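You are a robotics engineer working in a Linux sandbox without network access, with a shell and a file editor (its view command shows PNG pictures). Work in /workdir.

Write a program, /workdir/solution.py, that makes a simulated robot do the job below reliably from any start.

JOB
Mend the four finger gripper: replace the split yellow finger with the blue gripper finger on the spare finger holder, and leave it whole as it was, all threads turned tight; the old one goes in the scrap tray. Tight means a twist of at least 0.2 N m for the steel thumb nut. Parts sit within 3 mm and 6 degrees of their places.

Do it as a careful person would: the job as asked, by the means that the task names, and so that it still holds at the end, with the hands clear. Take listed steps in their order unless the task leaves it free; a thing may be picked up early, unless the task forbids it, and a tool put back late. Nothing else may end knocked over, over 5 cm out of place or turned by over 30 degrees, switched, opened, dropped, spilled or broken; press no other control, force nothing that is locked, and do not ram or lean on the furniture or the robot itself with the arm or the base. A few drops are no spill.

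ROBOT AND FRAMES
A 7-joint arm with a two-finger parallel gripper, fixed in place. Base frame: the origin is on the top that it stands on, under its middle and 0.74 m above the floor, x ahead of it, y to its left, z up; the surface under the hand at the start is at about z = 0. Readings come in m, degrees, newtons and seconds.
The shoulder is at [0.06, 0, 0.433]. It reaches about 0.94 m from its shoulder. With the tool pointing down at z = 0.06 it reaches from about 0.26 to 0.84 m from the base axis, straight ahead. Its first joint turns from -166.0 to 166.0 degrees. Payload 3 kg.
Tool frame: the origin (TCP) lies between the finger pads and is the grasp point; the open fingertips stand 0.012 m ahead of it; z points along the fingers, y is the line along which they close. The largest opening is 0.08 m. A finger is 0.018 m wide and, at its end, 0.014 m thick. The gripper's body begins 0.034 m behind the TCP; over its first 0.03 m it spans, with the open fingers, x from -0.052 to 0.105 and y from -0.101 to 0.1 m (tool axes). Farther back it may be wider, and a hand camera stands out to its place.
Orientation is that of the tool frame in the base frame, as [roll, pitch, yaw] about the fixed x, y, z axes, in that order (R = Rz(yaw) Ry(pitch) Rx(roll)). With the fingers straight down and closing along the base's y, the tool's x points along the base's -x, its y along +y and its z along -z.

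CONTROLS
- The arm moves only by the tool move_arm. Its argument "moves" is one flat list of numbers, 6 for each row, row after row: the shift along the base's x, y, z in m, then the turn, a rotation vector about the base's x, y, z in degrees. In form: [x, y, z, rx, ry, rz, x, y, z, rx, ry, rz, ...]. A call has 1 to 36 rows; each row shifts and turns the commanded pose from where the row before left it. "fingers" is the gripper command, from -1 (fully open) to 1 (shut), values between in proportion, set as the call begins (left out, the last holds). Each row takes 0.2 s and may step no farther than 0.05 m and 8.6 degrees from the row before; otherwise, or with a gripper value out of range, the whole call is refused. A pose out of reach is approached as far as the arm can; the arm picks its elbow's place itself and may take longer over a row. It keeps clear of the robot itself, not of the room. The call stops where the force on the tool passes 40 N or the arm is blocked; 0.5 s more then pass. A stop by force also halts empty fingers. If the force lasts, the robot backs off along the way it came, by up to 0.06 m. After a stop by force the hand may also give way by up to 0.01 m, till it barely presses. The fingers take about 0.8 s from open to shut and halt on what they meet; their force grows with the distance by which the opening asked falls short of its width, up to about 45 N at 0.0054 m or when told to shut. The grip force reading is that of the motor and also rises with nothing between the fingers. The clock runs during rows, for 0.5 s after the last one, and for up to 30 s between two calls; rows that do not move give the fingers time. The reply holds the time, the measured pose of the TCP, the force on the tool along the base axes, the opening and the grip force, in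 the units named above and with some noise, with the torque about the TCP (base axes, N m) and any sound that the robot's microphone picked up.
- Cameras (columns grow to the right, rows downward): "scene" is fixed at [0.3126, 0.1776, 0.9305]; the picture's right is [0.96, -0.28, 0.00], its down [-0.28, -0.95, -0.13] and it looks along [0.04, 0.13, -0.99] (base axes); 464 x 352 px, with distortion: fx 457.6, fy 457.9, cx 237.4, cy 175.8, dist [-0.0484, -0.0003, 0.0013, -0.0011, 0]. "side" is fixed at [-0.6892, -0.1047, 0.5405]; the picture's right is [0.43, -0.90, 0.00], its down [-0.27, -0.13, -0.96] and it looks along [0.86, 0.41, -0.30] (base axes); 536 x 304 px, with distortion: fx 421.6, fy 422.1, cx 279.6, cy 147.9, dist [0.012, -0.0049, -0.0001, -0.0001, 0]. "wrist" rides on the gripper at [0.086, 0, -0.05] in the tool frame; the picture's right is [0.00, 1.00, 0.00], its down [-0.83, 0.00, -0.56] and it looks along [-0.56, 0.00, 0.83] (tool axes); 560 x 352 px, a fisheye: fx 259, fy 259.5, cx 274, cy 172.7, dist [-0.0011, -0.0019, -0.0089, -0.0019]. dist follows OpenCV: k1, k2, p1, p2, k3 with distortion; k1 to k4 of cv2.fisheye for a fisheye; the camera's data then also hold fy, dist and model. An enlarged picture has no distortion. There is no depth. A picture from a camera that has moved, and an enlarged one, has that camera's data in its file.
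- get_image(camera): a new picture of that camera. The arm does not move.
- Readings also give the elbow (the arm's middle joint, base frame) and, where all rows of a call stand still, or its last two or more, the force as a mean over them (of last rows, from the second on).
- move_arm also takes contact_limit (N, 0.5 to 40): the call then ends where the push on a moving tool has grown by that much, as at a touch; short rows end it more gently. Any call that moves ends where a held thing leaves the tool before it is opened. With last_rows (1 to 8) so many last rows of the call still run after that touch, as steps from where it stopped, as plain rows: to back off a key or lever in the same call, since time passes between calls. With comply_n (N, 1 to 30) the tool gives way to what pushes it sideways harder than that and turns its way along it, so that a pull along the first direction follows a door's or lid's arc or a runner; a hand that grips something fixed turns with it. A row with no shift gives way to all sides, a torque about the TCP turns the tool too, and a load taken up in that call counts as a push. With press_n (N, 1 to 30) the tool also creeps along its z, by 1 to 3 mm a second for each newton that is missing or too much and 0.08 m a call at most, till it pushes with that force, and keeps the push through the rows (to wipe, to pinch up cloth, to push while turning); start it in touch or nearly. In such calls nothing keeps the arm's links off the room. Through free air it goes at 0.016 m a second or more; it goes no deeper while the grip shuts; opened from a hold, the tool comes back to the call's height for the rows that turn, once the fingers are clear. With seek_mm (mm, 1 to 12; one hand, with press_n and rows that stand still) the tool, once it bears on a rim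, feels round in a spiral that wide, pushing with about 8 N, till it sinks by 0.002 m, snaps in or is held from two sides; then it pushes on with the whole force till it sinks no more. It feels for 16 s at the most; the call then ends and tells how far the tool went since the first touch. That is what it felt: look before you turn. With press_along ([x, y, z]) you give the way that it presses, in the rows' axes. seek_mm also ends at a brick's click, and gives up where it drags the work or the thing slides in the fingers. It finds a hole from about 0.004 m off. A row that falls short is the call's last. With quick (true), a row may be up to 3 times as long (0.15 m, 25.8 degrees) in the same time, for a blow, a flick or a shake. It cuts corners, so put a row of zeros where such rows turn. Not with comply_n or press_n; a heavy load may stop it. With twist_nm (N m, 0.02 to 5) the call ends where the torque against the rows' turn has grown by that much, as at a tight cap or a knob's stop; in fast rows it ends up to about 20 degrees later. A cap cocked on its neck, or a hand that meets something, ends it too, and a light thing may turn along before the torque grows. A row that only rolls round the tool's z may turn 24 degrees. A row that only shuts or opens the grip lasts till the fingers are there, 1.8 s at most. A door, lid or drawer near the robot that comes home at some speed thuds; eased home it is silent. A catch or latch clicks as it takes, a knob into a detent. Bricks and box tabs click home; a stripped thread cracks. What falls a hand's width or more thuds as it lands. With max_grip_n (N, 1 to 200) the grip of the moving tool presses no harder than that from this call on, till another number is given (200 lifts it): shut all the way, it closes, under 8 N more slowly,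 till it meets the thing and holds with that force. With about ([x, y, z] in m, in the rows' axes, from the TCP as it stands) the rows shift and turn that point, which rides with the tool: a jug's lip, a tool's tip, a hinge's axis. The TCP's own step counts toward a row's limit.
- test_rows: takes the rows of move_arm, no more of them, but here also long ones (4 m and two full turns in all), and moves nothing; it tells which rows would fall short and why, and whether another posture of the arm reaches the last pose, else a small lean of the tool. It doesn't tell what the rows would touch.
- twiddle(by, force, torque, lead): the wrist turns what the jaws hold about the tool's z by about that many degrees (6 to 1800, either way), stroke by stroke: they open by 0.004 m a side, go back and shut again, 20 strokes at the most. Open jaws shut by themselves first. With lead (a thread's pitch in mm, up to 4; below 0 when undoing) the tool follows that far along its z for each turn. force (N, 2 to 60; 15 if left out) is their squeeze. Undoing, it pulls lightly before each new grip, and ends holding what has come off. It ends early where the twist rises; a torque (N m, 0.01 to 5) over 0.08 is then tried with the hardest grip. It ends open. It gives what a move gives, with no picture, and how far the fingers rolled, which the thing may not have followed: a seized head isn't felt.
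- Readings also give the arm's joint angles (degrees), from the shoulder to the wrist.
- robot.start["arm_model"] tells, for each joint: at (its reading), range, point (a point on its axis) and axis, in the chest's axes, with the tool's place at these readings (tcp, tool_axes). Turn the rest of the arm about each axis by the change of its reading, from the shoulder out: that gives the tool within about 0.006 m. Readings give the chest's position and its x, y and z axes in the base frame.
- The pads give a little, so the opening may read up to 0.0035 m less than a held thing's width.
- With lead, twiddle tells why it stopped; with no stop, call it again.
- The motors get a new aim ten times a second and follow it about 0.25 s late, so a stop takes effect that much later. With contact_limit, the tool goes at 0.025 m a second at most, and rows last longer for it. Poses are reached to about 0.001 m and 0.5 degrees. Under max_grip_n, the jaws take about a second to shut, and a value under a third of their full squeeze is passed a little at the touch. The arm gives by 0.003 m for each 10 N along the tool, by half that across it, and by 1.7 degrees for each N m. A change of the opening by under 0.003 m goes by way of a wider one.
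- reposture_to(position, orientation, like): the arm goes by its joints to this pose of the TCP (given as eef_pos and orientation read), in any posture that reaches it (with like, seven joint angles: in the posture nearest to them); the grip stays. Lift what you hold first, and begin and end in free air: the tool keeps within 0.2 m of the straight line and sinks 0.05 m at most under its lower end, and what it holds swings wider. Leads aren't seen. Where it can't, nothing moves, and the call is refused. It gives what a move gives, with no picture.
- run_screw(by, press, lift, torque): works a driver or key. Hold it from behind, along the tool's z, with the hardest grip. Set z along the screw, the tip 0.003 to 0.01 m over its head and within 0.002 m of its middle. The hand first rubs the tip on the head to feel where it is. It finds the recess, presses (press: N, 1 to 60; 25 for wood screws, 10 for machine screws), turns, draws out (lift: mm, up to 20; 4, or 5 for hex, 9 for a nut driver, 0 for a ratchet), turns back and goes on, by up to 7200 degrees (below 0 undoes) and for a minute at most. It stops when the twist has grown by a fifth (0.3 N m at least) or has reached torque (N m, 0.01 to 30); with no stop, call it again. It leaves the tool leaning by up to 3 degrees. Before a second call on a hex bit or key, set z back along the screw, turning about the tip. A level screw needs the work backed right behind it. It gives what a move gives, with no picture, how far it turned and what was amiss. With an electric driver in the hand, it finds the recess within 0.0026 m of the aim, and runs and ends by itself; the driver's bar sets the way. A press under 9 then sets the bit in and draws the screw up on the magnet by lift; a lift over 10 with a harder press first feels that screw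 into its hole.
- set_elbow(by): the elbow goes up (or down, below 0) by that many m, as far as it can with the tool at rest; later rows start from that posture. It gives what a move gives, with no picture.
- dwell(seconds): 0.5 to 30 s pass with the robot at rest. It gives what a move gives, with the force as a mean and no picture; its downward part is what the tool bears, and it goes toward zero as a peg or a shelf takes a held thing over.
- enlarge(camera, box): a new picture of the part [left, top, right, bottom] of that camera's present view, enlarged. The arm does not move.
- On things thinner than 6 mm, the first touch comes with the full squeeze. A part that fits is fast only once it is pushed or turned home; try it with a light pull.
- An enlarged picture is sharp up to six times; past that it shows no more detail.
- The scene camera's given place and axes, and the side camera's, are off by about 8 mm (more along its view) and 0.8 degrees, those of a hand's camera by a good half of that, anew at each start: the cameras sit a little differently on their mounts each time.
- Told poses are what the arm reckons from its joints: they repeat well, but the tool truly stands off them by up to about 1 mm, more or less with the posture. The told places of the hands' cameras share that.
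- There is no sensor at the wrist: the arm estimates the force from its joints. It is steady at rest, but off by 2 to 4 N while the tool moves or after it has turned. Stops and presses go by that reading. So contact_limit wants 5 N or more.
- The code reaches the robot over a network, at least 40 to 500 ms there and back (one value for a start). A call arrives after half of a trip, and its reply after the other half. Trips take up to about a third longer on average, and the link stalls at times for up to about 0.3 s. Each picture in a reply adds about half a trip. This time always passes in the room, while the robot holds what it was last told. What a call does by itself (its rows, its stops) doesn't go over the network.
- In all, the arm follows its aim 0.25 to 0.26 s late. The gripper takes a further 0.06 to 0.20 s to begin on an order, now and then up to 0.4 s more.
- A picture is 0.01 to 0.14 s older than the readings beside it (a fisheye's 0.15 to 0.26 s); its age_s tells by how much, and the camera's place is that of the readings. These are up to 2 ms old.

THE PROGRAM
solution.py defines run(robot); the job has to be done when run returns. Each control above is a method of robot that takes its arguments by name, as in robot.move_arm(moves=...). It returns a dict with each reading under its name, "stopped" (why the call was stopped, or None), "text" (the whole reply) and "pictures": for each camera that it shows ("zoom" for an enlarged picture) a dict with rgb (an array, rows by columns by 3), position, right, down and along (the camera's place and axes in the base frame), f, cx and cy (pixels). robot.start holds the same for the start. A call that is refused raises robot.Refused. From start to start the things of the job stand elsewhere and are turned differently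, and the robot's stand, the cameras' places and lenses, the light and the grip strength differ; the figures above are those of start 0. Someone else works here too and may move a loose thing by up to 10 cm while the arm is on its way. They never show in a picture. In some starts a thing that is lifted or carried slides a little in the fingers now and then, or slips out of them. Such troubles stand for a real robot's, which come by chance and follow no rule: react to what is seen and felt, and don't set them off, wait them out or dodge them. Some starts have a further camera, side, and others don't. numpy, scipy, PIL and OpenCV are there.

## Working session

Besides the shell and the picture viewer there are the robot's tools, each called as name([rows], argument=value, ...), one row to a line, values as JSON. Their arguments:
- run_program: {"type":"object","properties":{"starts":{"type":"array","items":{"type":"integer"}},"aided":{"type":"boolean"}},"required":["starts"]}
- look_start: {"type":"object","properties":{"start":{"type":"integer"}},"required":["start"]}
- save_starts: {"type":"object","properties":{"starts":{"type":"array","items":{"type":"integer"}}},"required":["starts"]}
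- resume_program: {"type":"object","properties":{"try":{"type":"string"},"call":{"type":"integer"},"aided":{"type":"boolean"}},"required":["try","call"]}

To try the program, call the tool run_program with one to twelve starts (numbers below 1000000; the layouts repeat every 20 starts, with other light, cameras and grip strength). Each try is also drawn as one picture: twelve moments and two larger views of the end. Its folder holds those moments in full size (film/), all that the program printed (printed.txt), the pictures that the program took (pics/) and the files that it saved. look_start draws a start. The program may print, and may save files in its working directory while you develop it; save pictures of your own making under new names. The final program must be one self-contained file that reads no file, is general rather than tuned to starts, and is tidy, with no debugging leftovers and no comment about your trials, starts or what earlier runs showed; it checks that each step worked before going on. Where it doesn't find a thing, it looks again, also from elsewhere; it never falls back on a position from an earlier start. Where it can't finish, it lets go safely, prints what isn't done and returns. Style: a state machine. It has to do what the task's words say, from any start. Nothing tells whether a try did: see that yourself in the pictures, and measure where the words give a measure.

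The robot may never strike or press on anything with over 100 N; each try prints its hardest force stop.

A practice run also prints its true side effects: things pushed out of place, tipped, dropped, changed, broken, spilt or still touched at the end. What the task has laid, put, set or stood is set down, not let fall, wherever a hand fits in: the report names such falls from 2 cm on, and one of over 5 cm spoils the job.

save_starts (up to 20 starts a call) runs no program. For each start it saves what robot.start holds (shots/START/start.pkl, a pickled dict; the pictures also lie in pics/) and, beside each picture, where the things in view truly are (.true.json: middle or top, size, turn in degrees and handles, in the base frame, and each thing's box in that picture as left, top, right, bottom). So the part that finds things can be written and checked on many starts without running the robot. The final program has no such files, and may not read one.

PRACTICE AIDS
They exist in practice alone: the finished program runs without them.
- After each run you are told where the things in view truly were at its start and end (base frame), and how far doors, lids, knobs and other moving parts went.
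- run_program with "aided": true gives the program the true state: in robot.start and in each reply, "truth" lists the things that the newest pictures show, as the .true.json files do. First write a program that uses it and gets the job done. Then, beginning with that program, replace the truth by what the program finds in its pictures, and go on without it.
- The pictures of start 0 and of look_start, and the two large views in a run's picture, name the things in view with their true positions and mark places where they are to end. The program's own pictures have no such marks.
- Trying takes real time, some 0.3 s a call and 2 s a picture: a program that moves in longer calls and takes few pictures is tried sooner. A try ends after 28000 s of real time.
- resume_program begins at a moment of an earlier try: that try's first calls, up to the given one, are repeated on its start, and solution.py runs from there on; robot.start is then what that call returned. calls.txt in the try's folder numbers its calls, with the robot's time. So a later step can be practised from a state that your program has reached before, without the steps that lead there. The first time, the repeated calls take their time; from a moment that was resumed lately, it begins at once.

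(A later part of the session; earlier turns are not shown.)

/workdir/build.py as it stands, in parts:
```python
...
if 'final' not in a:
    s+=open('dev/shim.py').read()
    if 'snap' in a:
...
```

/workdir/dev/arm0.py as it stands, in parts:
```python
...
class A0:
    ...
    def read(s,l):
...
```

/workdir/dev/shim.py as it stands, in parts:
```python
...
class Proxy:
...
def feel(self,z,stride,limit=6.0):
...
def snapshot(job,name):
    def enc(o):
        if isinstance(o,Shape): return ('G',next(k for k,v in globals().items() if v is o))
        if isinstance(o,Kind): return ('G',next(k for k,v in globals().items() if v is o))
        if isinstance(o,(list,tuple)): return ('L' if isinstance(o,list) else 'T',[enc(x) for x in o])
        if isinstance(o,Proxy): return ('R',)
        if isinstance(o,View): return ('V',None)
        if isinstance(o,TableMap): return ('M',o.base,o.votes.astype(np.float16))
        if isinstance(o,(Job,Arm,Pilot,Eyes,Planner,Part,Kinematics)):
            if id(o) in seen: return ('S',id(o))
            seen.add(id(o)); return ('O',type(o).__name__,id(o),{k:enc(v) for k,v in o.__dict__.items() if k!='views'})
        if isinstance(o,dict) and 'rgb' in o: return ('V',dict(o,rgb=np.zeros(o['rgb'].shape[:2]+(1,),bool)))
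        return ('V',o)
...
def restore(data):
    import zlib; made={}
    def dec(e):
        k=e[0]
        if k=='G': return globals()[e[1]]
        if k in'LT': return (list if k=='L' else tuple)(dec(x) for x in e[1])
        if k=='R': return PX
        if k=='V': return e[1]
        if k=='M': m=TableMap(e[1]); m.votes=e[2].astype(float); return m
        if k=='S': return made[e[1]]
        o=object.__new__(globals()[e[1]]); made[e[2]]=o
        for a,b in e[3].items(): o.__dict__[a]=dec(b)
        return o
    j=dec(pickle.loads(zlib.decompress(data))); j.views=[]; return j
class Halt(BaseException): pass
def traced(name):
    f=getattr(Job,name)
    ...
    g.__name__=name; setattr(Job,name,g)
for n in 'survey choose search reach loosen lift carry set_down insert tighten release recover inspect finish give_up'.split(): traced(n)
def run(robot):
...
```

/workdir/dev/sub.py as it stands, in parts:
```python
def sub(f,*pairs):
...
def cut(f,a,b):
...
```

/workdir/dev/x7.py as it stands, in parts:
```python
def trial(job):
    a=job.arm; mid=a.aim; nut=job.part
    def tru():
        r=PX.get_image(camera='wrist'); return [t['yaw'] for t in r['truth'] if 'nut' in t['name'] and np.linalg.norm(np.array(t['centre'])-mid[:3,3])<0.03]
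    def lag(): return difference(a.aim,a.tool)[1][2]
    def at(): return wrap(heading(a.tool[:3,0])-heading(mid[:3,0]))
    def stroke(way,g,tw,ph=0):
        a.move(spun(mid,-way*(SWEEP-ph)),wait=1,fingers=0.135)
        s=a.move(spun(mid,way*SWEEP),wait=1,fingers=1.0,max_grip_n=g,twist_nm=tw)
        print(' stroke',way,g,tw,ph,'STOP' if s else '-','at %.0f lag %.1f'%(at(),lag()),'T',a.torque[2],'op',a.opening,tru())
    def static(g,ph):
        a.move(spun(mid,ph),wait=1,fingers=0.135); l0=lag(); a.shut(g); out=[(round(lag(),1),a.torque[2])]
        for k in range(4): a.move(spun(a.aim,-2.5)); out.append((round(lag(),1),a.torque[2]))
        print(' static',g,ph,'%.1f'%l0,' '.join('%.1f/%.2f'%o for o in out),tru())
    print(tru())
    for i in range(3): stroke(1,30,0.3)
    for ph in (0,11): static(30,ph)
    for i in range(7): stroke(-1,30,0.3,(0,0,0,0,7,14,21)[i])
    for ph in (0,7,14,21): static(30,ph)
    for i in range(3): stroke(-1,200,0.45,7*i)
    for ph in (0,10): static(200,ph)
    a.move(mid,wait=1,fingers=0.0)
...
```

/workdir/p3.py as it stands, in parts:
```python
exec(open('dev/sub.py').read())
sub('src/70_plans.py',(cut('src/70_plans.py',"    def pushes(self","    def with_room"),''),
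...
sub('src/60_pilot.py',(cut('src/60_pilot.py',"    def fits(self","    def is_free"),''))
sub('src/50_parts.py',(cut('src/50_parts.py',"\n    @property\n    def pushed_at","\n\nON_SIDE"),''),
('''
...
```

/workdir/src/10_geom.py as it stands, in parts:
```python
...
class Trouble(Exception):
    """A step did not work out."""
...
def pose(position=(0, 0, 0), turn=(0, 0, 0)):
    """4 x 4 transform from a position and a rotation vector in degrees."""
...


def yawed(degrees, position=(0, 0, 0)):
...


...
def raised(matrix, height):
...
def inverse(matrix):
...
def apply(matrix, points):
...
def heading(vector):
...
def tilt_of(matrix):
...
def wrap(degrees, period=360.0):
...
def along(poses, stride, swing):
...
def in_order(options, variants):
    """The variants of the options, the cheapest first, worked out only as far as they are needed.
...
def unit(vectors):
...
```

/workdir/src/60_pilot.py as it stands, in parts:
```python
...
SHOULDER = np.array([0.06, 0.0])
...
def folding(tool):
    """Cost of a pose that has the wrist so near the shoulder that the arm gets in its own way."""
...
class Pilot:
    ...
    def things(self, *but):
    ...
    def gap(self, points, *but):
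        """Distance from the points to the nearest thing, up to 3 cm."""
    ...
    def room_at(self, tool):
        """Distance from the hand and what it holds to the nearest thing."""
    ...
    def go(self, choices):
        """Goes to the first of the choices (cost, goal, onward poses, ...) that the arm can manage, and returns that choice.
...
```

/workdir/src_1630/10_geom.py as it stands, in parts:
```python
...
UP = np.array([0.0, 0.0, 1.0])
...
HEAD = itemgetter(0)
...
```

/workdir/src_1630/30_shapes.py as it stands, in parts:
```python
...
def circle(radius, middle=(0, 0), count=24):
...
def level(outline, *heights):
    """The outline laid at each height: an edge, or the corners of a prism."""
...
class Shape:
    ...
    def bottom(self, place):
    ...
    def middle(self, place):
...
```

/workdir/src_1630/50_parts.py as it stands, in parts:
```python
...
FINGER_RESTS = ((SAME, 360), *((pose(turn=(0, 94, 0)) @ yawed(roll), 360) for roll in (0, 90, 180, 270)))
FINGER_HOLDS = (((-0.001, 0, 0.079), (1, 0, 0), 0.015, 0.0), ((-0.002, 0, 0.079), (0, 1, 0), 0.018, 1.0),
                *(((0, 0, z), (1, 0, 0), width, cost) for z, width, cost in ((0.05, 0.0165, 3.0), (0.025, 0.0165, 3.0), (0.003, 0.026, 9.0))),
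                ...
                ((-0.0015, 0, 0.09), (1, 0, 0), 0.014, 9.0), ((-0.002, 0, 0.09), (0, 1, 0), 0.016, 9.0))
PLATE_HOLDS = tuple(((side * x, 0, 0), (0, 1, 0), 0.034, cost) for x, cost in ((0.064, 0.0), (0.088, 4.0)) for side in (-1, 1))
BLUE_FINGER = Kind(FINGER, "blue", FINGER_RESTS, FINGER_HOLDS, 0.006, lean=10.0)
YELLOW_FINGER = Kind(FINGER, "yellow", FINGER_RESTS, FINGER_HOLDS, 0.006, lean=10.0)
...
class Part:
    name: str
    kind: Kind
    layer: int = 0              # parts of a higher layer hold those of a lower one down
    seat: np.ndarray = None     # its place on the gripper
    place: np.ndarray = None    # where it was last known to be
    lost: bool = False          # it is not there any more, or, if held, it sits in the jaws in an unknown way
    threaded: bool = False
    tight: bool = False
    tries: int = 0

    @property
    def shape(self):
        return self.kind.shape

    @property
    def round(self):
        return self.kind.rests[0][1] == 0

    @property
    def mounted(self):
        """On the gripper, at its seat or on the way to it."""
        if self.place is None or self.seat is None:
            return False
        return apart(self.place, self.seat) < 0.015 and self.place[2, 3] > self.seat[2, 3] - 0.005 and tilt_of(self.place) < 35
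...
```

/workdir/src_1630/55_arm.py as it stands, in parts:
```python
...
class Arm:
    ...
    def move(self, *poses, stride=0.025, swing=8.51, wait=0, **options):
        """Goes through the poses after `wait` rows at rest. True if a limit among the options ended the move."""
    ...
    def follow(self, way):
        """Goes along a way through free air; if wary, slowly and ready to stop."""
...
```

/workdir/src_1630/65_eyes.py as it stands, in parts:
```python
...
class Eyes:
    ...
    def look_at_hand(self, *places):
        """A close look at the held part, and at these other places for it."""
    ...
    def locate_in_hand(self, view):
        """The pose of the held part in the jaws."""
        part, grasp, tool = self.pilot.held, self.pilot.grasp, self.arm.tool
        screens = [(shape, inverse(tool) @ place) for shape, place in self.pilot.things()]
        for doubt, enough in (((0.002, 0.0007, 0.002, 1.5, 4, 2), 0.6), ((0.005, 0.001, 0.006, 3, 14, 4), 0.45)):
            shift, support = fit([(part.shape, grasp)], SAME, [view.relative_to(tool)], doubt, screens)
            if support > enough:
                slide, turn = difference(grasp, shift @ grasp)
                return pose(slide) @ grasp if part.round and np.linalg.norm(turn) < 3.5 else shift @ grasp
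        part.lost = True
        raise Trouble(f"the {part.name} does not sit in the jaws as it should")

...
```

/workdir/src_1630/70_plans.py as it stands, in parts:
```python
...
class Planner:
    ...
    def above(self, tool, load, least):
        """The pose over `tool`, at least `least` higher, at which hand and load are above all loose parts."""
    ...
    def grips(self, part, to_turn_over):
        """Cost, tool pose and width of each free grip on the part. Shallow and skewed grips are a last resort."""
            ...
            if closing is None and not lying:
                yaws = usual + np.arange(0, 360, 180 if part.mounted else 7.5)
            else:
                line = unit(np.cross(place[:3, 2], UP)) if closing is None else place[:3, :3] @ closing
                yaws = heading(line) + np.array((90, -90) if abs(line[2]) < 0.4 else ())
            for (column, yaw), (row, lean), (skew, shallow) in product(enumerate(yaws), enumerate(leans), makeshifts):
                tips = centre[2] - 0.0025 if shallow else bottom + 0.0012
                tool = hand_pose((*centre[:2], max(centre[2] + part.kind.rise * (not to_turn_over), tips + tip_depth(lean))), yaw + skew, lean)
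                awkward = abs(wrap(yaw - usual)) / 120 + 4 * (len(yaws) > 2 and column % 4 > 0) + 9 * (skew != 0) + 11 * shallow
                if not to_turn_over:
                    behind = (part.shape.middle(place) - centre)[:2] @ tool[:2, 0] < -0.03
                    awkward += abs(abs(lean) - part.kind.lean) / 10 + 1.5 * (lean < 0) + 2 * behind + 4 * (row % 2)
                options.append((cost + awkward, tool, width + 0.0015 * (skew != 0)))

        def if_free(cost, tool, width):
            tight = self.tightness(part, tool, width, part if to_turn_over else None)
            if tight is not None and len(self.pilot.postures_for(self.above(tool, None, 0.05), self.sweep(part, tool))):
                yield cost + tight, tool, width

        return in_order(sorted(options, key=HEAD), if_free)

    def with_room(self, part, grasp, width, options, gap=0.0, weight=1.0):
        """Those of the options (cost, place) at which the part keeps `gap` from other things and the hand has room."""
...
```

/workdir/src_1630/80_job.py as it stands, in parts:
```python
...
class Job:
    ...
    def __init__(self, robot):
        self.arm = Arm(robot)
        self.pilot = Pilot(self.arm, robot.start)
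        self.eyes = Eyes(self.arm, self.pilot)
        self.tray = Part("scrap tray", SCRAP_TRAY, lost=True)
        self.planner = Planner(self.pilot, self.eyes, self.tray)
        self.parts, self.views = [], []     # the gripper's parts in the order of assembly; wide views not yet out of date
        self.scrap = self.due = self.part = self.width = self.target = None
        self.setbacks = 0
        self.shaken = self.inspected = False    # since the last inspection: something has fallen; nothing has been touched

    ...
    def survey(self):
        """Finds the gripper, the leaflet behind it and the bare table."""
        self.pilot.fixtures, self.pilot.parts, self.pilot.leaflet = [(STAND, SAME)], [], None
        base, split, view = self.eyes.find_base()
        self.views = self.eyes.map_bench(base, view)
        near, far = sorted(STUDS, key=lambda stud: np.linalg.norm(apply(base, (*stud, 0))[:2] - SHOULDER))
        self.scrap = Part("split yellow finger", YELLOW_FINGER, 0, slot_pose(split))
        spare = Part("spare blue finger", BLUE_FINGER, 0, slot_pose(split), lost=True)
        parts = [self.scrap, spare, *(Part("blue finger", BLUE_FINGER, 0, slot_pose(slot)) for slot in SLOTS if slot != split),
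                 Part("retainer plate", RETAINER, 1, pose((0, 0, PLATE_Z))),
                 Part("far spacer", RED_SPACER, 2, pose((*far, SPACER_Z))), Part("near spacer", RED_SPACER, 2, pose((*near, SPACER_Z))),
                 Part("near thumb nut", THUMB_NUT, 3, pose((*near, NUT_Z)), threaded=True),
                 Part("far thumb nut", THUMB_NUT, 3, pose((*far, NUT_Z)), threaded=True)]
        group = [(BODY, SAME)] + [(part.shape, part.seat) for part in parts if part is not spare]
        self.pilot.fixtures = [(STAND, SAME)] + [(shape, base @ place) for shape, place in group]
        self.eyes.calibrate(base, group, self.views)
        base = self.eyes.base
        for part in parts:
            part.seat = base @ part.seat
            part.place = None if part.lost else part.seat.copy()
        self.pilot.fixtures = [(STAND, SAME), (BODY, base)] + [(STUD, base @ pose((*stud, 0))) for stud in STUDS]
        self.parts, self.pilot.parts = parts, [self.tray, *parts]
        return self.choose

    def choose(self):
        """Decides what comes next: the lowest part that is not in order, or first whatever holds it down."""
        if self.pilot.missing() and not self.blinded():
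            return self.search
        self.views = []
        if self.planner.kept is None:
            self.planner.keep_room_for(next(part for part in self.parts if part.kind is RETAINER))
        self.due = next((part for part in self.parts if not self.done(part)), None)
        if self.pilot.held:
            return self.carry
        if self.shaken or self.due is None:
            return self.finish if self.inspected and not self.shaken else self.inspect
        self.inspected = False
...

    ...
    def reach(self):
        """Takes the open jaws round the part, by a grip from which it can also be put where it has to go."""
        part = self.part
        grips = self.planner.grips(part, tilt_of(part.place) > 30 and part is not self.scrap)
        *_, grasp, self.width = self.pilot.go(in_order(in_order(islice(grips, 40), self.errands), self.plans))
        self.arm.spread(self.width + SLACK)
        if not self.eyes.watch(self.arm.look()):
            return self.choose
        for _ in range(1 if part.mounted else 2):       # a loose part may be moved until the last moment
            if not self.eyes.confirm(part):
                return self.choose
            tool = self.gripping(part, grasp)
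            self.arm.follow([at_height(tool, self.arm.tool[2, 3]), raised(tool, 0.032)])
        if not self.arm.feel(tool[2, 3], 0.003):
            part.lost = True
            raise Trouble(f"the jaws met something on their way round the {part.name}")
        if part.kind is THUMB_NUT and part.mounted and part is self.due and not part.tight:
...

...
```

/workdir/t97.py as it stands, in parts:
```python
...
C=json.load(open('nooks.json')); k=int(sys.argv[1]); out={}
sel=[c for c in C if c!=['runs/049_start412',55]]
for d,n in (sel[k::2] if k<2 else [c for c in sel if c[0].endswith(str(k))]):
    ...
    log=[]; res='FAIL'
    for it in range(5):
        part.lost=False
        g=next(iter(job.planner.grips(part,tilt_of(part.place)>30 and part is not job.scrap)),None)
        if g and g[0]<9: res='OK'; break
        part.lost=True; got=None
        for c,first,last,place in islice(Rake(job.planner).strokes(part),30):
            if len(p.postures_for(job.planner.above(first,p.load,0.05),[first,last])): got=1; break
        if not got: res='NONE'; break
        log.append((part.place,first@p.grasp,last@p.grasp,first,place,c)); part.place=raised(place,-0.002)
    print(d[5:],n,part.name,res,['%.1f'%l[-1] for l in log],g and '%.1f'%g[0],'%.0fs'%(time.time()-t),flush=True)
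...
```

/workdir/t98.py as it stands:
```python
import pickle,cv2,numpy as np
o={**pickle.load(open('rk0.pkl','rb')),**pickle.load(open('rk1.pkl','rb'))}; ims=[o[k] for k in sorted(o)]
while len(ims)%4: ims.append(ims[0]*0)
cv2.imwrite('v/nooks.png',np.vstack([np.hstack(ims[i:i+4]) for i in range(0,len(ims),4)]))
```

View /workdir/v/nooks.png

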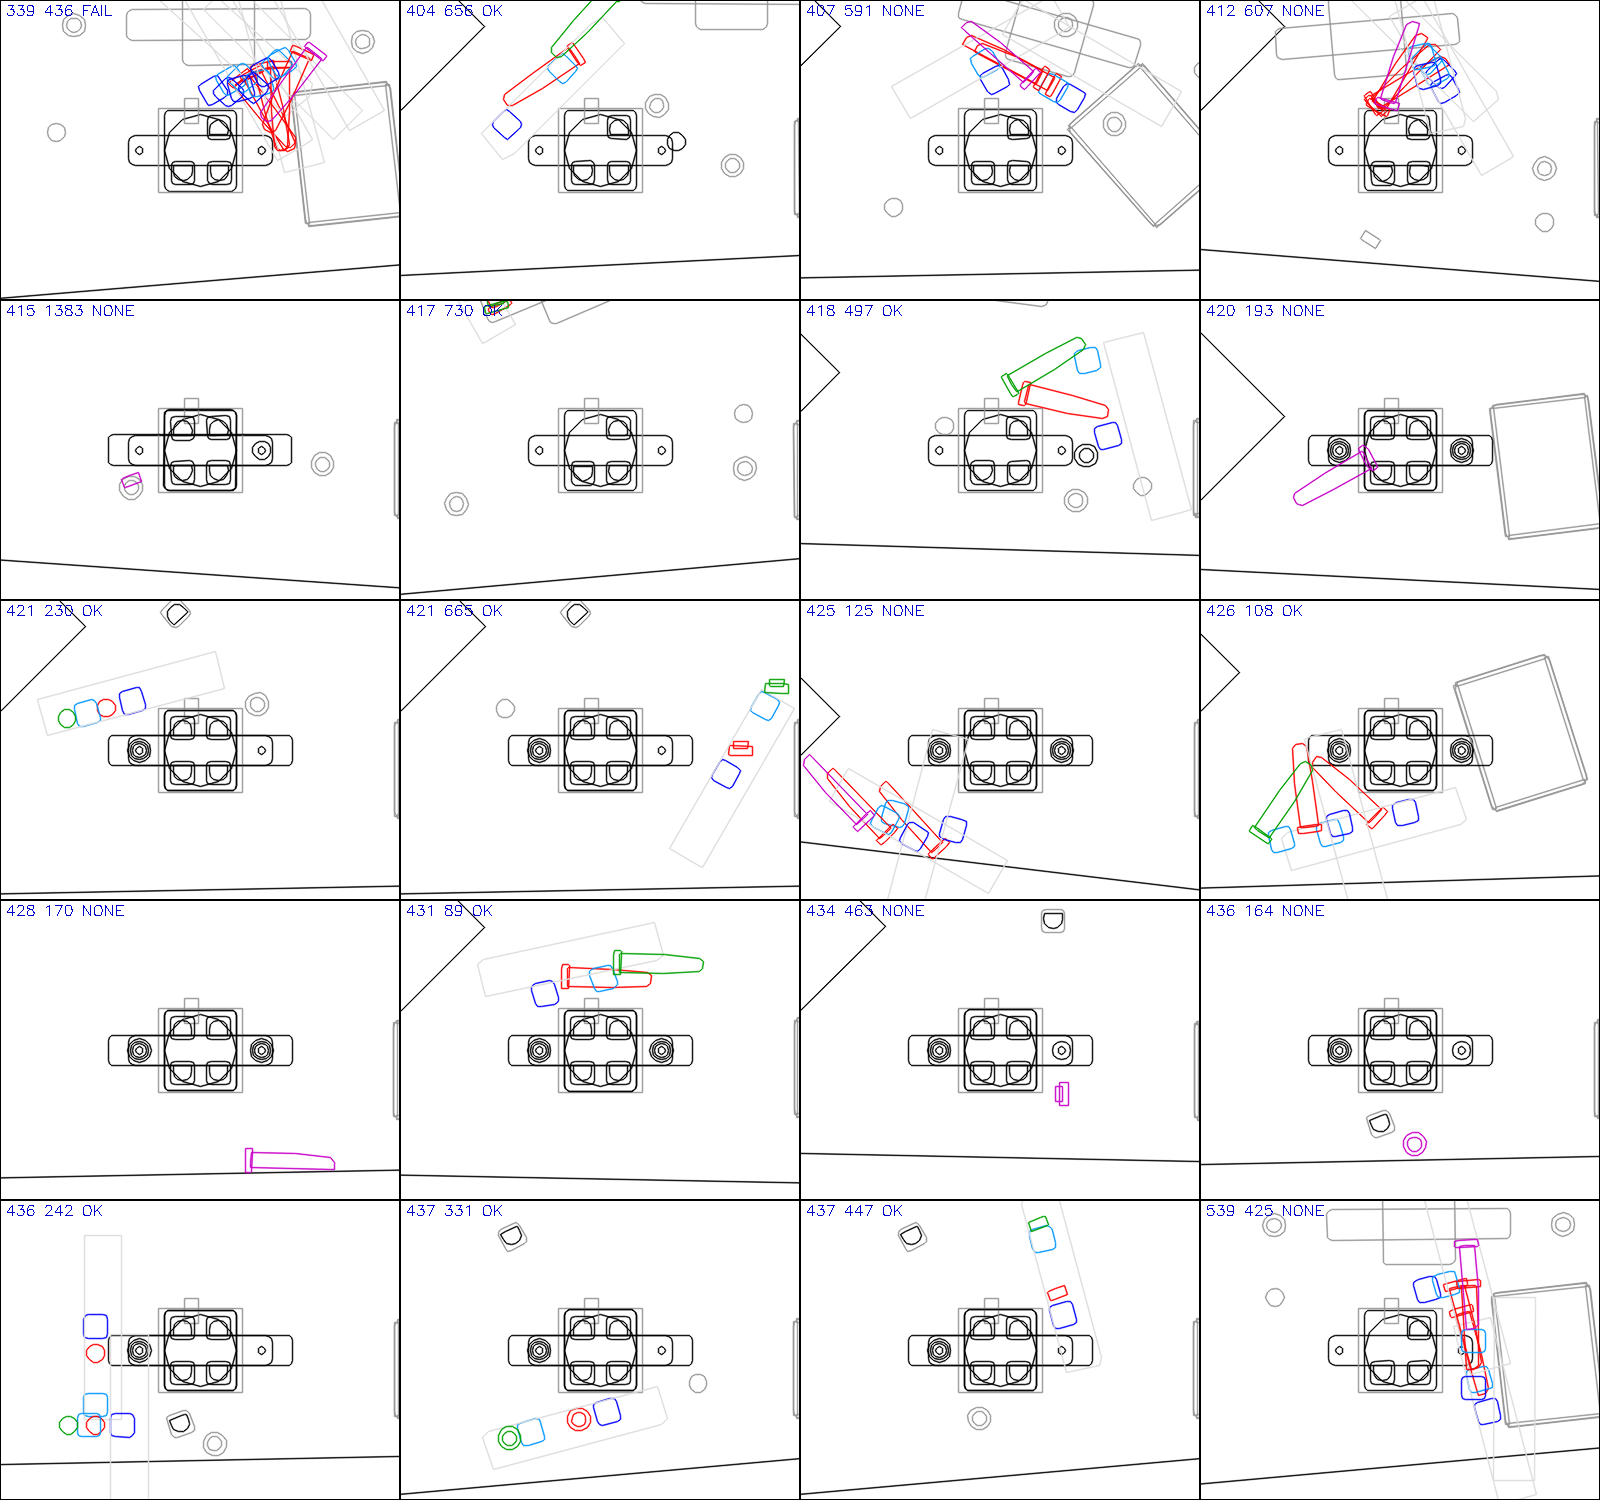

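```bash
cd /workdir && cat > src/75_rake.py <<'E'


# ---------------------------------------------------------------- getting a part out of a nook

def pushed(shape, place, point, shift):
    """Where a part comes to lie if it is pushed at this point: pushed off its middle, it turns as it goes."""
    lever = (point - shape.middle(place)) * (1, 1, 0)
    turn = heading((lever @ lever + (shape.size / 3.5) ** 2, np.cross(lever, shift)[2]))
    return yawed(turn, point + shift) @ pose(-point) @ place


class Raking:
    """Plans how to push a part towards the open with the flange of a finger that the hand holds by its tip."""

    def __init__(self, planner, part):
        self.planner, self.pilot, self.part = planner, planner.pilot, part
        self.holds = np.unique(np.round([point for point, *_ in part.kind.holds], 2), axis=0)
        points = np.vstack([apply(place, shape.cloud(0.01)) for shape, place in self.pilot.things(part)])
        self.tall = points[points[:, 2] > 0.04]

    def openness(self, place):
        """Level distance from the part's most open hold to the nearest tall thing."""
        holds = apply(place, self.holds)
        room = np.linalg.norm(self.tall[:, None, :2] - holds[:, :2], axis=2).min(0)
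        return np.minimum(room, apply(inverse(self.pilot.leaflet), holds)[:, 1] + 0.04).max()

    def pushes(self):
        """Cost, touching point and shift of the pushes that gain room, and where each leaves the part."""
        part, pilot, start = self.part, self.pilot, self.part.place
        cloud, now = apply(start, part.shape.cloud(0.005)), self.openness(start)
        flat = [other for other in pilot.parts if other.layer and not other.mounted]       # these give way
        hard, soft = (min(0, pilot.gap(cloud + 0.002 * UP, part, *but)) - 0.001 for but in (flat, ()))
        for hold, way, offset in product(apply(start, self.holds), level(circle(1.0), 0), (0, 0.009, -0.009)[:1 + 2 * part.round]):
            aim = hold + offset * np.cross(UP, way)
            touch = aim + way * ((cloud - aim)[np.abs(np.cross(way, cloud - aim)[:, 2]) < 0.011] @ way).min()
            slant = abs(way @ start[:3, 2]) * (not part.round)
            for length in (0.015, 0.03, 0.045, 0.06, 0.08):
                place = pushed(part.shape, start, touch, length * way)
                moved = apply(raised(place, 0.002), part.shape.cloud(0.005))
                if pilot.gap(moved, part, *flat) < hard:
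                    break
                if (room := self.openness(place)) > now + 0.008 and self.planner.eyes.map.room(apply(place, self.holds)).max() > 0.015:
                    risk = 5 * slant * (1 - slant) + 100 * abs(offset) + 1.5 * (pilot.gap(moved, part) < soft)
                    yield 40 * max(0, 0.11 - room) + 5 * length + risk, touch, length * way, place

    def strokes(self, cost, touch, shift, place):
        """The tool's first and last pose for the best ways to make this push, with a flat side of the flange ahead."""
        (finger, grasp), part, way, found = self.pilot.load, self.part, unit(shift), []
        height = min(touch[2] - 0.003, part.shape.bottom(part.place) + 0.007)
        for turn, forward, aside in product((0, 90, 180, 270), (0, 18, 32), (0, 18, -18)):
            held = yawed(heading(way), touch - 0.02 * way) @ pose(turn=(aside, forward, 0)) @ yawed(turn)
            first = raised(held, max(0.0025, height) - finger.shape.bottom(held)) @ inverse(grasp)
            last = pose(shift + 0.007 * way) @ first
            if all(self.pilot.room_at(tool, part) > 0.003 for tool in [first, last, *along([last, first, raised(first, 0.12)], 0.01, 9)]):
                awkward = abs(wrap(heading(first[:3, 0]) - heading(SHOULDER - touch[:2]))) / 180 + forward / 40 + abs(aside) / 25
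                found.append((cost + awkward + folding(first), first, last))
        vain = 2.0 if found and not any(self.planner.grips(replace(part, place=place), False, but=part)) else 0.0
        return [(cost + vain, first, last, place) for cost, first, last in sorted(found, key=HEAD)[:3]]

    def choices(self):
        for cost, first, last, place in islice(in_order(sorted(self.pushes(), key=HEAD), self.strokes), 30):
            yield cost, self.planner.above(first, self.pilot.load, 0.05), [first, last], place
E
grep -n "grips(" src/*.py dev/*.py dry.py
```

```text
src/70_plans.py:22:        for _, tool, width in self.grips(plate, False):
src/70_plans.py:57:    def grips(self, part, to_turn_over):
src/75_rake.py:57:        vain = 2.0 if found and not any(self.planner.grips(replace(part, place=place), False, but=part)) else 0.0
src/80_job.py:158:        grips = self.planner.grips(part, tilt_of(part.place) > 30 and part is not self.scrap)
dev/x10.py:22:        ok=tilt_of(p.place)<10 and any(self.planner.grips(p,False)); stuck=self.setbacks-T['set0']>4 or T['tries']>9
```

```bash
cd /workdir && python3 - <<'E'
exec(open('dev/sub.py').read())
sub('src/50_parts.py',
 (cut('src/50_parts.py','FINGER_HOLDS =','PLATE_HOLDS'),'''MAKESHIFT = 20.0    # cost of a grip that is only a last resort
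FINGER_HOLDS = (((-0.001, 0, 0.079), (1, 0, 0), 0.015, 0.0), ((-0.002, 0, 0.079), (0, 1, 0), 0.018, 1.0),
                *(((0, 0, z), closing, width, 3.0) for z in (0.05, 0.025) for closing, width in (((1, 0, 0), 0.0165), ((0, 1, 0), 0.02))),
                *(((0, 0, 0.003), closing, 0.026, MAKESHIFT) for closing in ((1, 0, 0), (0, 1, 0))),
                ((-0.0015, 0, 0.09), (1, 0, 0), 0.014, MAKESHIFT), ((-0.002, 0, 0.09), (0, 1, 0), 0.016, MAKESHIFT))
'''),
 ('''    tries: int = 0
''','''    tries: int = 0
    rakings: int = 8            # pushes that may still be spent on getting it out of a nook
'''),
 ('''    @property
    def mounted(self):''','''    @property
    def to_turn_over(self):
        return tilt_of(self.place) > 30 and self.kind is not YELLOW_FINGER

    @property
    def mounted(self):'''))
sub('src/70_plans.py',("self.grips(plate, False)","self.grips(plate)"),
 ('''    def grips(self, part, to_turn_over):
        """Cost, tool pose and width of each free grip on the part. Shallow and skewed grips are a last resort."""
        place, options = part.place, []''','''    def grips(self, part, limit=MAKESHIFT):
        """Cost, tool pose and width of each free grip on the part that costs less than the limit."""
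        place, to_turn_over, options = part.place, part.to_turn_over, []'''),
 ("+ 9 * (skew != 0) + 11 * shallow","+ MAKESHIFT * (bool(skew) + 1.1 * shallow)"),
 ("        return in_order(sorted(options, key=HEAD), if_free)\n\n    def with_room","        return in_order(sorted((option for option in options if option[0] < limit), key=HEAD), if_free)\n\n    def with_room"))
sub('src/75_rake.py',("self.pilot.things(part)","self.pilot.things()"),("cloud + 0.002 * UP, part, *but","cloud + 0.002 * UP, *but"),
 ("moved, part, *flat","moved, *flat"),("pilot.gap(moved, part)","pilot.gap(moved)"),("room_at(tool, part)","room_at(tool)"),(", False, but=part)",")"),
 ('''"""Plans how to push a part towards the open with the flange of a finger that the hand holds by its tip."""''',
  '''"""Plans how to push a part towards the open with the flange of a finger that the hand holds by its tip.

    The part must be marked as lost, so that it is not in its own way.
    """'''))
sub('src/80_job.py',
 ("self.scrap = self.due = self.part = self.width = self.target = None\n","self.scrap = self.spare = self.due = self.part = self.width = self.target = None\n        self.stuck = None                   # the part for whose sake a finger is taken as a rake\n"),
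 ('''        spare = Part("spare''','''        self.spare = Part("spare'''),("[self.scrap, spare, *","[self.scrap, self.spare, *"),("if part is not spare]","if part is not self.spare]"),
 ('''        if self.pilot.held:
            return self.carry
        if self.shaken''','''        if self.pilot.held and self.stuck and self.stuck.rakings > 0 and not any(self.planner.grips(self.stuck)):
            return self.rake
        self.stuck = None
        if self.pilot.held:
            return self.carry
        if self.shaken'''),
 ('''        """Takes the open jaws round the part, by a grip from which it can also be put where it has to go."""
        part = self.part
        grips = self.planner.grips(part, tilt_of(part.place) > 30 and part is not self.scrap)
        *_, grasp, self.width = self.pilot.go(in_order(in_order(islice(grips, 40), self.errands), self.plans))
''','''        """Takes the open jaws round the part, by a grip from which it can also be put where it has to go.

        If there is no good grip on a loose part, a finger that stands free is taken instead, as a rake.
        """
        part, rake = self.part, self.spare if self.part is self.scrap else self.scrap
        may_rake = part.rakings > 0 and not (self.stuck or part.mounted or rake.mounted) and tilt_of(rake.place) < 30
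        grips = self.planner.grips(part, MAKESHIFT if may_rake else np.inf)
        try:
            *_, grasp, self.width = self.pilot.go(in_order(in_order(islice(grips, 40), self.errands), self.plans))
        except NoWay:
            if not may_rake:
                raise
            self.stuck, self.part, part.rakings = part, rake, part.rakings - 1
            return self.reach
'''),
 ('''        return self.carry

    def carry(self):''','''        return self.rake if self.stuck else self.carry

    def rake(self):
        """Pushes the stuck part towards the open with the held finger, and comes back the same way."""
        part, arm, pilot = self.stuck, self.arm, self.pilot
        pilot.grasp = self.eyes.locate_in_hand(self.eyes.look_at_hand())
        part.lost, left, part.rakings = True, part.rakings - 1, 0
        _, _, (first, last), place = pilot.go(Raking(self.planner, part).choices())
        part.rakings, self.shaken = left, True
        arm.follow([raised(first, 0.04)])
        if not arm.feel(first[2, 3], 0.003):
            raise Trouble(f"the {pilot.held.name} met something on its way behind the {part.name}")
        arm.move(last, stride=0.003, contact_limit=8)
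        arm.move(first, stride=0.005, contact_limit=12)
        part.place = place
        return self.recover

    def carry(self):'''))
sub('dev/shim.py',("loosen lift carry","loosen lift rake carry"),
 ("j=dec(pickle.loads(zlib.decompress(data))); j.views=[]; return j","j=dec(pickle.loads(zlib.decompress(data))); j.views=[]\n    if not hasattr(j,'stuck'): j.stuck=None; j.spare=j.parts[1]\n    return j"))
s=open('t97.py').read()
s=s.replace("job.planner.grips(part,tilt_of(part.place)>30 and part is not job.scrap)","job.planner.grips(part,99)").replace("g[0]<9","g[0]<20").replace("range(5)","range(7)")
s=s.replace("for c,first,last,place in islice(Rake(job.planner).strokes(part),30):","for c,goal,(first,last),place in Raking(job.planner,part).choices():").replace("job.planner.above(first,p.load,0.05)","goal").replace("part.place=raised(place,-0.002)","part.place=place")
open('t97.py','w').write(s)
E
python3 build.py; export OMP_NUM_THREADS=1; (timeout 550 python3 t97.py 0 > o1.txt 2>&1 & timeout 550 python3 t97.py 1 > o2.txt 2>&1; wait); cat o1.txt o2.txt; python3 t98.py
```

```text
unused names []
unused members []
longest line 148
048_start339 436 split yellow finger OK ['6.1', '2.4'] 4.9 25s
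049_start407 591 split yellow finger OK ['4.5', '4.3', '2.4', '0.9'] 0.6 141s
049_start415 1383 near spacer NONE [] None 18s
049_start418 497 split yellow finger OK ['3.3'] 1.7 45s
050_start421 230 far spacer OK ['4.5'] 3.7 145s
050_start425 125 spare blue finger NONE ['4.8'] None 14s
050_start428 170 spare blue finger NONE ['5.4'] None 32s
050_start434 463 far thumb nut NONE [] None 13s
050_start436 242 far spacer OK ['2.1'] 9.8 12s
050_start437 447 far spacer OK ['1.4'] 0.6 6s
049_start404 656 spare blue finger OK ['1.6'] 1.4 27s
049_start412 607 split yellow finger NONE ['4.1'] None 29s
049_start417 730 spare blue finger OK ['1.1'] 3.8 34s
050_start420 193 spare blue finger NONE [] None 33s
050_start421 665 far thumb nut OK ['0.5'] 0.7 6s
050_start426 108 spare blue finger OK ['4.2'] 3.0 33s
050_start431 89 spare blue finger OK ['3.5'] 1.3 87s
050_start436 164 far thumb nut OK ['5.6', '1.6'] 1.4 30s
050_start437 331 far thumb nut OK [] 11.0 3s
052_start539 425 split yellow finger NONE ['4.7'] None 43s
```

View /workdir/v/nooks.png

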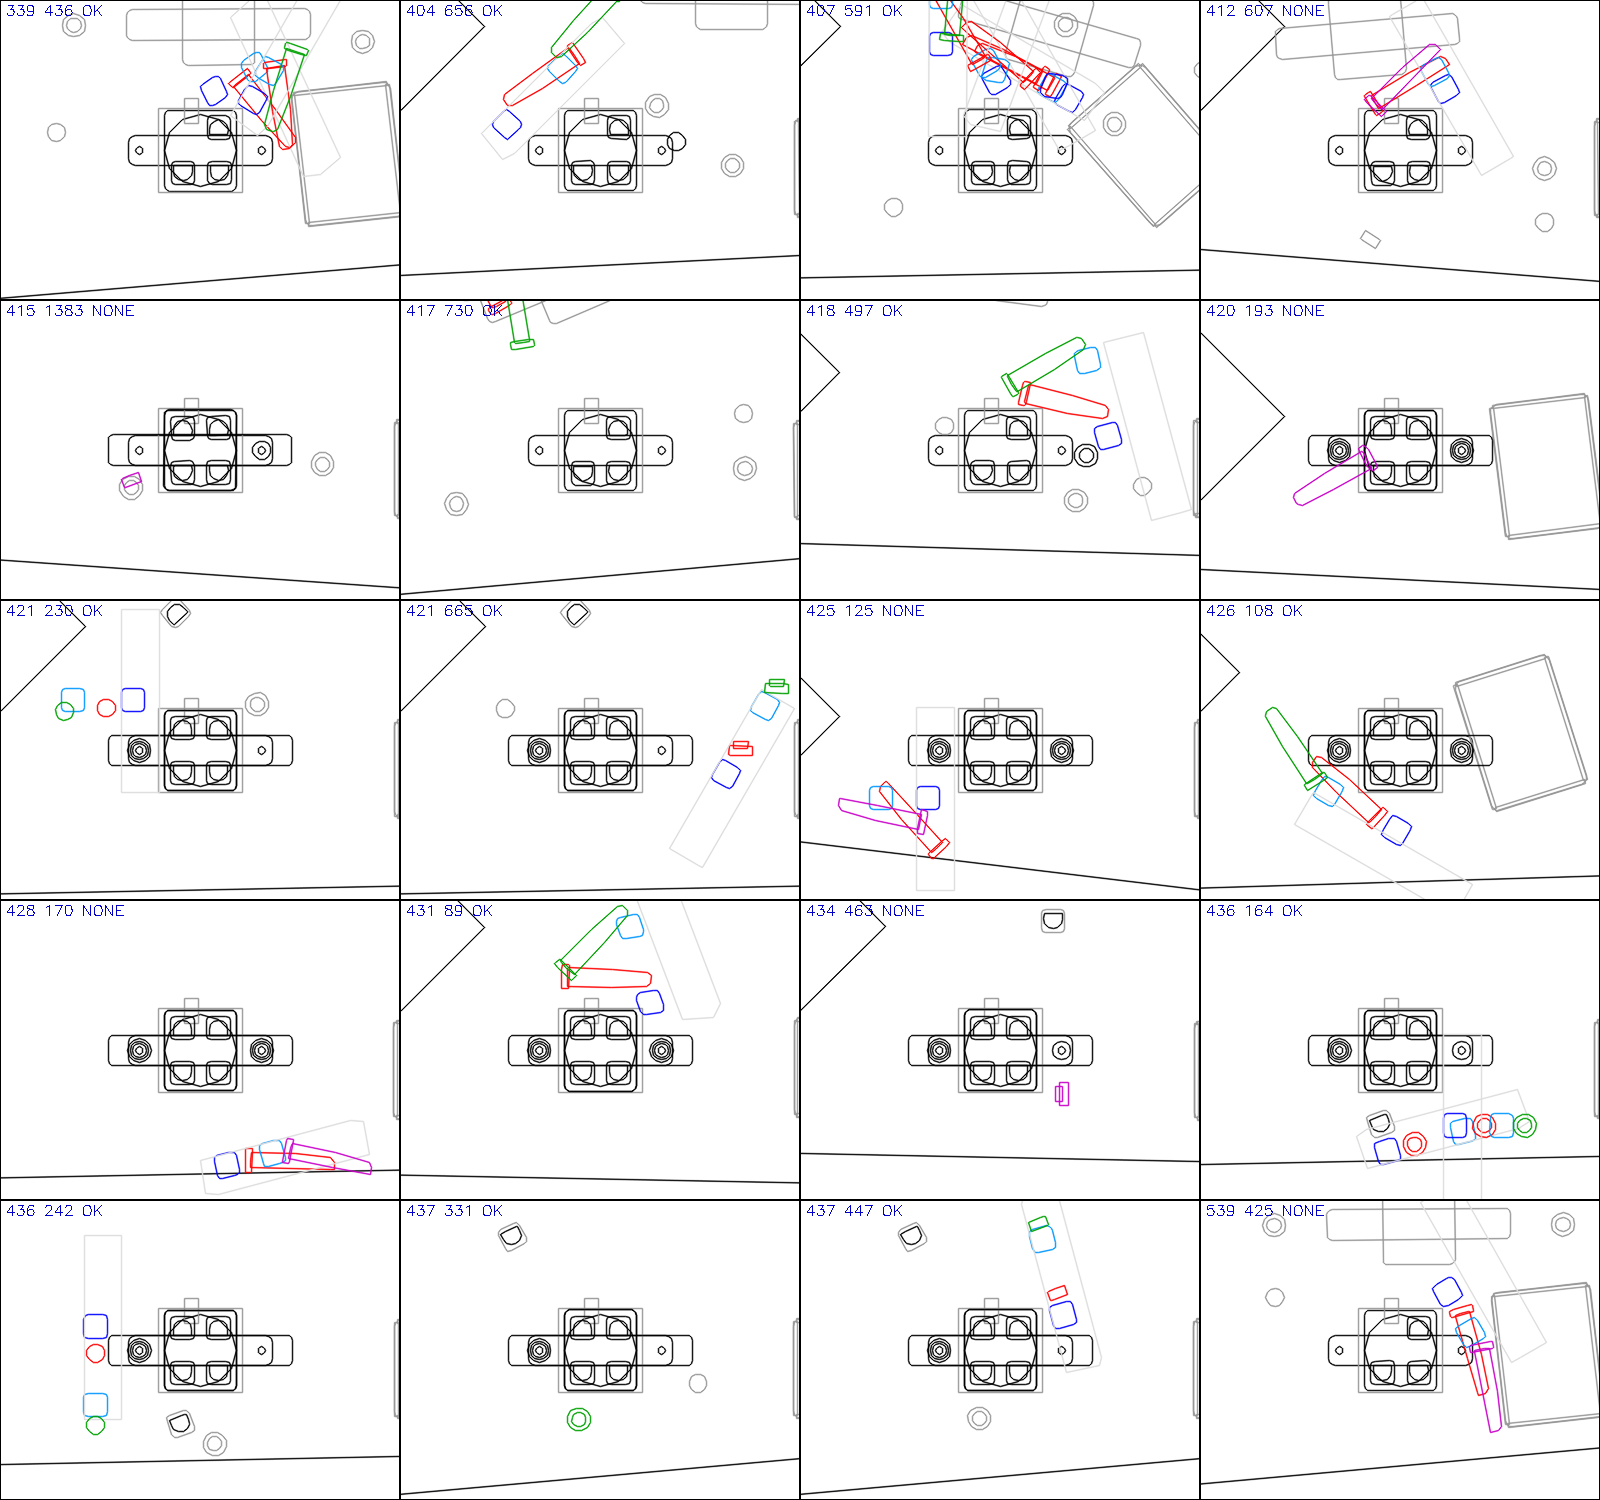

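```bash
cd /workdir && cat src/75_rake.py | sed -n 1,70p
```

```text
# ---------------------------------------------------------------- getting a part out of a nook

def pushed(shape, place, point, shift):
    """Where a part comes to lie if it is pushed at this point: pushed off its middle, it turns as it goes."""
    lever = (point - shape.middle(place)) * (1, 1, 0)
    turn = heading((lever @ lever + (shape.size / 3.5) ** 2, np.cross(lever, shift)[2]))
    return yawed(turn, point + shift) @ pose(-point) @ place


class Raking:
    """Plans how to push a part towards the open with the flange of a finger that the hand holds by its tip.

    The part must be marked as lost, so that it is not in its own way.
    """

    def __init__(self, planner, part):
        self.planner, self.pilot, self.part = planner, planner.pilot, part
        self.holds = np.unique(np.round([point for point, *_ in part.kind.holds], 2), axis=0)
        points = np.vstack([apply(place, shape.cloud(0.01)) for shape, place in self.pilot.things()])
        self.tall = points[points[:, 2] > 0.04]

    def openness(self, place):
        """Level distance from the part's most open hold to the nearest tall thing."""
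        holds = apply(place, self.holds)
        room = np.linalg.norm(self.tall[:, None, :2] - holds[:, :2], axis=2).min(0)
        return np.minimum(room, apply(inverse(self.pilot.leaflet), holds)[:, 1] + 0.04).max()

    def pushes(self):
        """Cost, touching point and shift of the pushes that gain room, and where each leaves the part."""
        part, pilot, start = self.part, self.pilot, self.part.place
        cloud, now = apply(start, part.shape.cloud(0.005)), self.openness(start)
        flat = [other for other in pilot.parts if other.layer and not other.mounted]       # these give way
        hard, soft = (min(0, pilot.gap(cloud + 0.002 * UP, *but)) - 0.001 for but in (flat, ()))
        for hold, way, offset in product(apply(start, self.holds), level(circle(1.0), 0), (0, 0.009, -0.009)[:1 + 2 * part.round]):
            aim = hold + offset * np.cross(UP, way)
            touch = aim + way * ((cloud - aim)[np.abs(np.cross(way, cloud - aim)[:, 2]) < 0.011] @ way).min()
            slant = abs(way @ start[:3, 2]) * (not part.round)
            for length in (0.015, 0.03, 0.045, 0.06, 0.08):
                place = pushed(part.shape, start, touch, length * way)
                moved = apply(raised(place, 0.002), part.shape.cloud(0.005))
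                if pilot.gap(moved, *flat) < hard:
                    break
                if (room := self.openness(place)) > now + 0.008 and self.planner.eyes.map.room(apply(place, self.holds)).max() > 0.015:
                    risk = 5 * slant * (1 - slant) + 100 * abs(offset) + 1.5 * (pilot.gap(moved) < soft)
                    yield 40 * max(0, 0.11 - room) + 5 * length + risk, touch, length * way, place

    def strokes(self, cost, touch, shift, place):
        """The tool's first and last pose for the best ways to make this push, with a flat side of the flange ahead."""
        (finger, grasp), part, way, found = self.pilot.load, self.part, unit(shift), []
        height = min(touch[2] - 0.003, part.shape.bottom(part.place) + 0.007)
        for turn, forward, aside in product((0, 90, 180, 270), (0, 18, 32), (0, 18, -18)):
            held = yawed(heading(way), touch - 0.02 * way) @ pose(turn=(aside, forward, 0)) @ yawed(turn)
            first = raised(held, max(0.0025, height) - finger.shape.bottom(held)) @ inverse(grasp)
            last = pose(shift + 0.007 * way) @ first
            if all(self.pilot.room_at(tool) > 0.003 for tool in [first, last, *along([last, first, raised(first, 0.12)], 0.01, 9)]):
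                awkward = abs(wrap(heading(first[:3, 0]) - heading(SHOULDER - touch[:2]))) / 180 + forward / 40 + abs(aside) / 25
                found.append((cost + awkward + folding(first), first, last))
        vain = 2.0 if found and not any(self.planner.grips(replace(part, place=place))) else 0.0
        return [(cost + vain, first, last, place) for cost, first, last in sorted(found, key=HEAD)[:3]]

    def choices(self):
        for cost, first, last, place in islice(in_order(sorted(self.pushes(), key=HEAD), self.strokes), 30):
            yield cost, self.planner.above(first, self.pilot.load, 0.05), [first, last], place
```

```bash
cd /workdir && python3 - <<'E'
exec(open('dev/sub.py').read())
f='src/75_rake.py'
sub(f,(cut(f,'    def __init__(self, planner, part):','    def strokes('),'''    def __init__(self, planner, part):
        self.planner, self.pilot, self.part = planner, planner.pilot, part
        self.holds = np.unique(np.round([point for point, *_ in part.kind.holds], 2), axis=0)
        self.visited = []       # where the part's holds were before each push

    def crowding(self, holds, tall):
        """Cost of how near the most open of the holds is to tall things and to the leaflet, and of having been there before."""
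        rooms = np.linalg.norm(tall[:, None, :2] - holds[:, :2], axis=2).min(0), apply(inverse(self.pilot.leaflet), holds)[:, 1] + 0.02
        again = sum(max(0, 1 - np.linalg.norm(holds - earlier, axis=1).max() / 0.04) for earlier in self.visited)
        return 40 * np.maximum(0, 0.11 - np.array(rooms)).sum(0).min() + 2 * again

    def pushes(self):
        """Cost, touching point and shift of each push, and where it leaves the part."""
        part, pilot, start = self.part, self.pilot, self.part.place
        cloud, around = apply(start, part.shape.cloud(0.005)), np.vstack([apply(place, shape.cloud(0.01)) for shape, place in pilot.things()])
        flat = [other for other in pilot.parts if other.layer and not other.mounted]       # these give way
        hard, soft = (min(0, pilot.gap(cloud + 0.002 * UP, *but)) - 0.001 for but in (flat, ()))
        for hold, way, offset in product(self.visited[-1], level(circle(1.0), 0), (0, 0.009, -0.009)[:1 + 2 * part.round]):
            aim = hold + offset * np.cross(UP, way)
            touch = aim + way * ((cloud - aim)[np.abs(np.cross(way, cloud - aim)[:, 2]) < 0.011] @ way).min()
            slant = abs(way @ start[:3, 2]) * (not part.round)
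            for length in (0.015, 0.03, 0.045, 0.06, 0.08):
                place = pushed(part.shape, start, touch, length * way)
                moved, holds = apply(raised(place, 0.002), part.shape.cloud(0.005)), apply(place, self.holds)
                if pilot.gap(moved, *flat) < hard:
                    break
                if self.planner.eyes.map.room(holds).max() > 0.01:
                    risk = 5 * length + 5 * slant * (1 - slant) + 100 * abs(offset) + (pilot.gap(moved) < soft)
                    yield self.crowding(holds, around[around[:, 2] > 0.04]) + risk, touch, length * way, place

'''),('''    def choices(self):
''','''    def choices(self):
        self.visited.append(apply(self.part.place, self.holds))
'''))
sub('src/80_job.py',
 ("self.stuck = None                   # the part for whose sake a finger is taken as a rake","self.raking = None                  # set while a finger is needed as a rake"),
 ('''        if self.pilot.held and self.stuck and self.stuck.rakings > 0 and not any(self.planner.grips(self.stuck)):
            return self.rake
        self.stuck = None
''','''        if self.pilot.held and self.raking and self.raking.part.pushes > 0 and not any(self.planner.grips(self.raking.part)):
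            return self.rake
        self.raking = None
'''),("part.rakings > 0 and not (self.stuck or","part.pushes > 0 and not (self.raking or"),
 ("self.stuck, self.part, part.rakings = part, rake, part.rakings - 1","self.raking, self.part, part.pushes = Raking(self.planner, part), rake, part.pushes - 1"),
 ("self.rake if self.stuck else","self.rake if self.raking else"),("part, arm, pilot = self.stuck,","part, arm, pilot = self.raking.part,"),
 ("part.lost, left, part.rakings = True, part.rakings - 1, 0","part.lost, left, part.pushes = True, part.pushes - 1, 0"),("Raking(self.planner, part).choices()","self.raking.choices()"),
 ("part.rakings, self.shaken","part.pushes, self.shaken"))
sub('src/50_parts.py',("rakings: int = 8            # pushes that may","pushes: int = 10            # how many may"))
sub('dev/shim.py',("if not hasattr(j,'stuck'): j.stuck=None;","if not hasattr(j,'raking'): j.raking=None;"),("Planner,Part,Kinematics)","Planner,Part,Kinematics,Raking)"))
s=open('t97.py').read()
s=s.replace("Raking(job.planner,part).choices()","RK.choices()").replace("log=[];","log=[]; RK=Raking(job.planner,part);")
s=s.replace("sel=[c for c in C if c!=['runs/049_start412',55]]","sel=[c for c in C if (c[0][-3:],c[1]) in [('339',436),('412',607),('415',1383),('420',193),('425',125),('434',463),('539',425),('407',591)]]")
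open('t97.py','w').write(s)
E
python3 build.py; export OMP_NUM_THREADS=1; (timeout 400 python3 t97.py 0 > o1.txt 2>&1 & timeout 400 python3 t97.py 1 > o2.txt 2>&1; wait); cat o1.txt o2.txt; python3 t98.py
```

```text
unused names []
unused members []
longest line 148
048_start339 436 split yellow finger OK ['6.1', '2.9'] 4.9 47s
049_start412 607 split yellow finger NONE ['5.2', '6.5'] None 119s
049_start407 591 split yellow finger NONE ['5.4', '5.9', '5.3'] 29.7 284s
049_start415 1383 near spacer NONE [] None 37s
```

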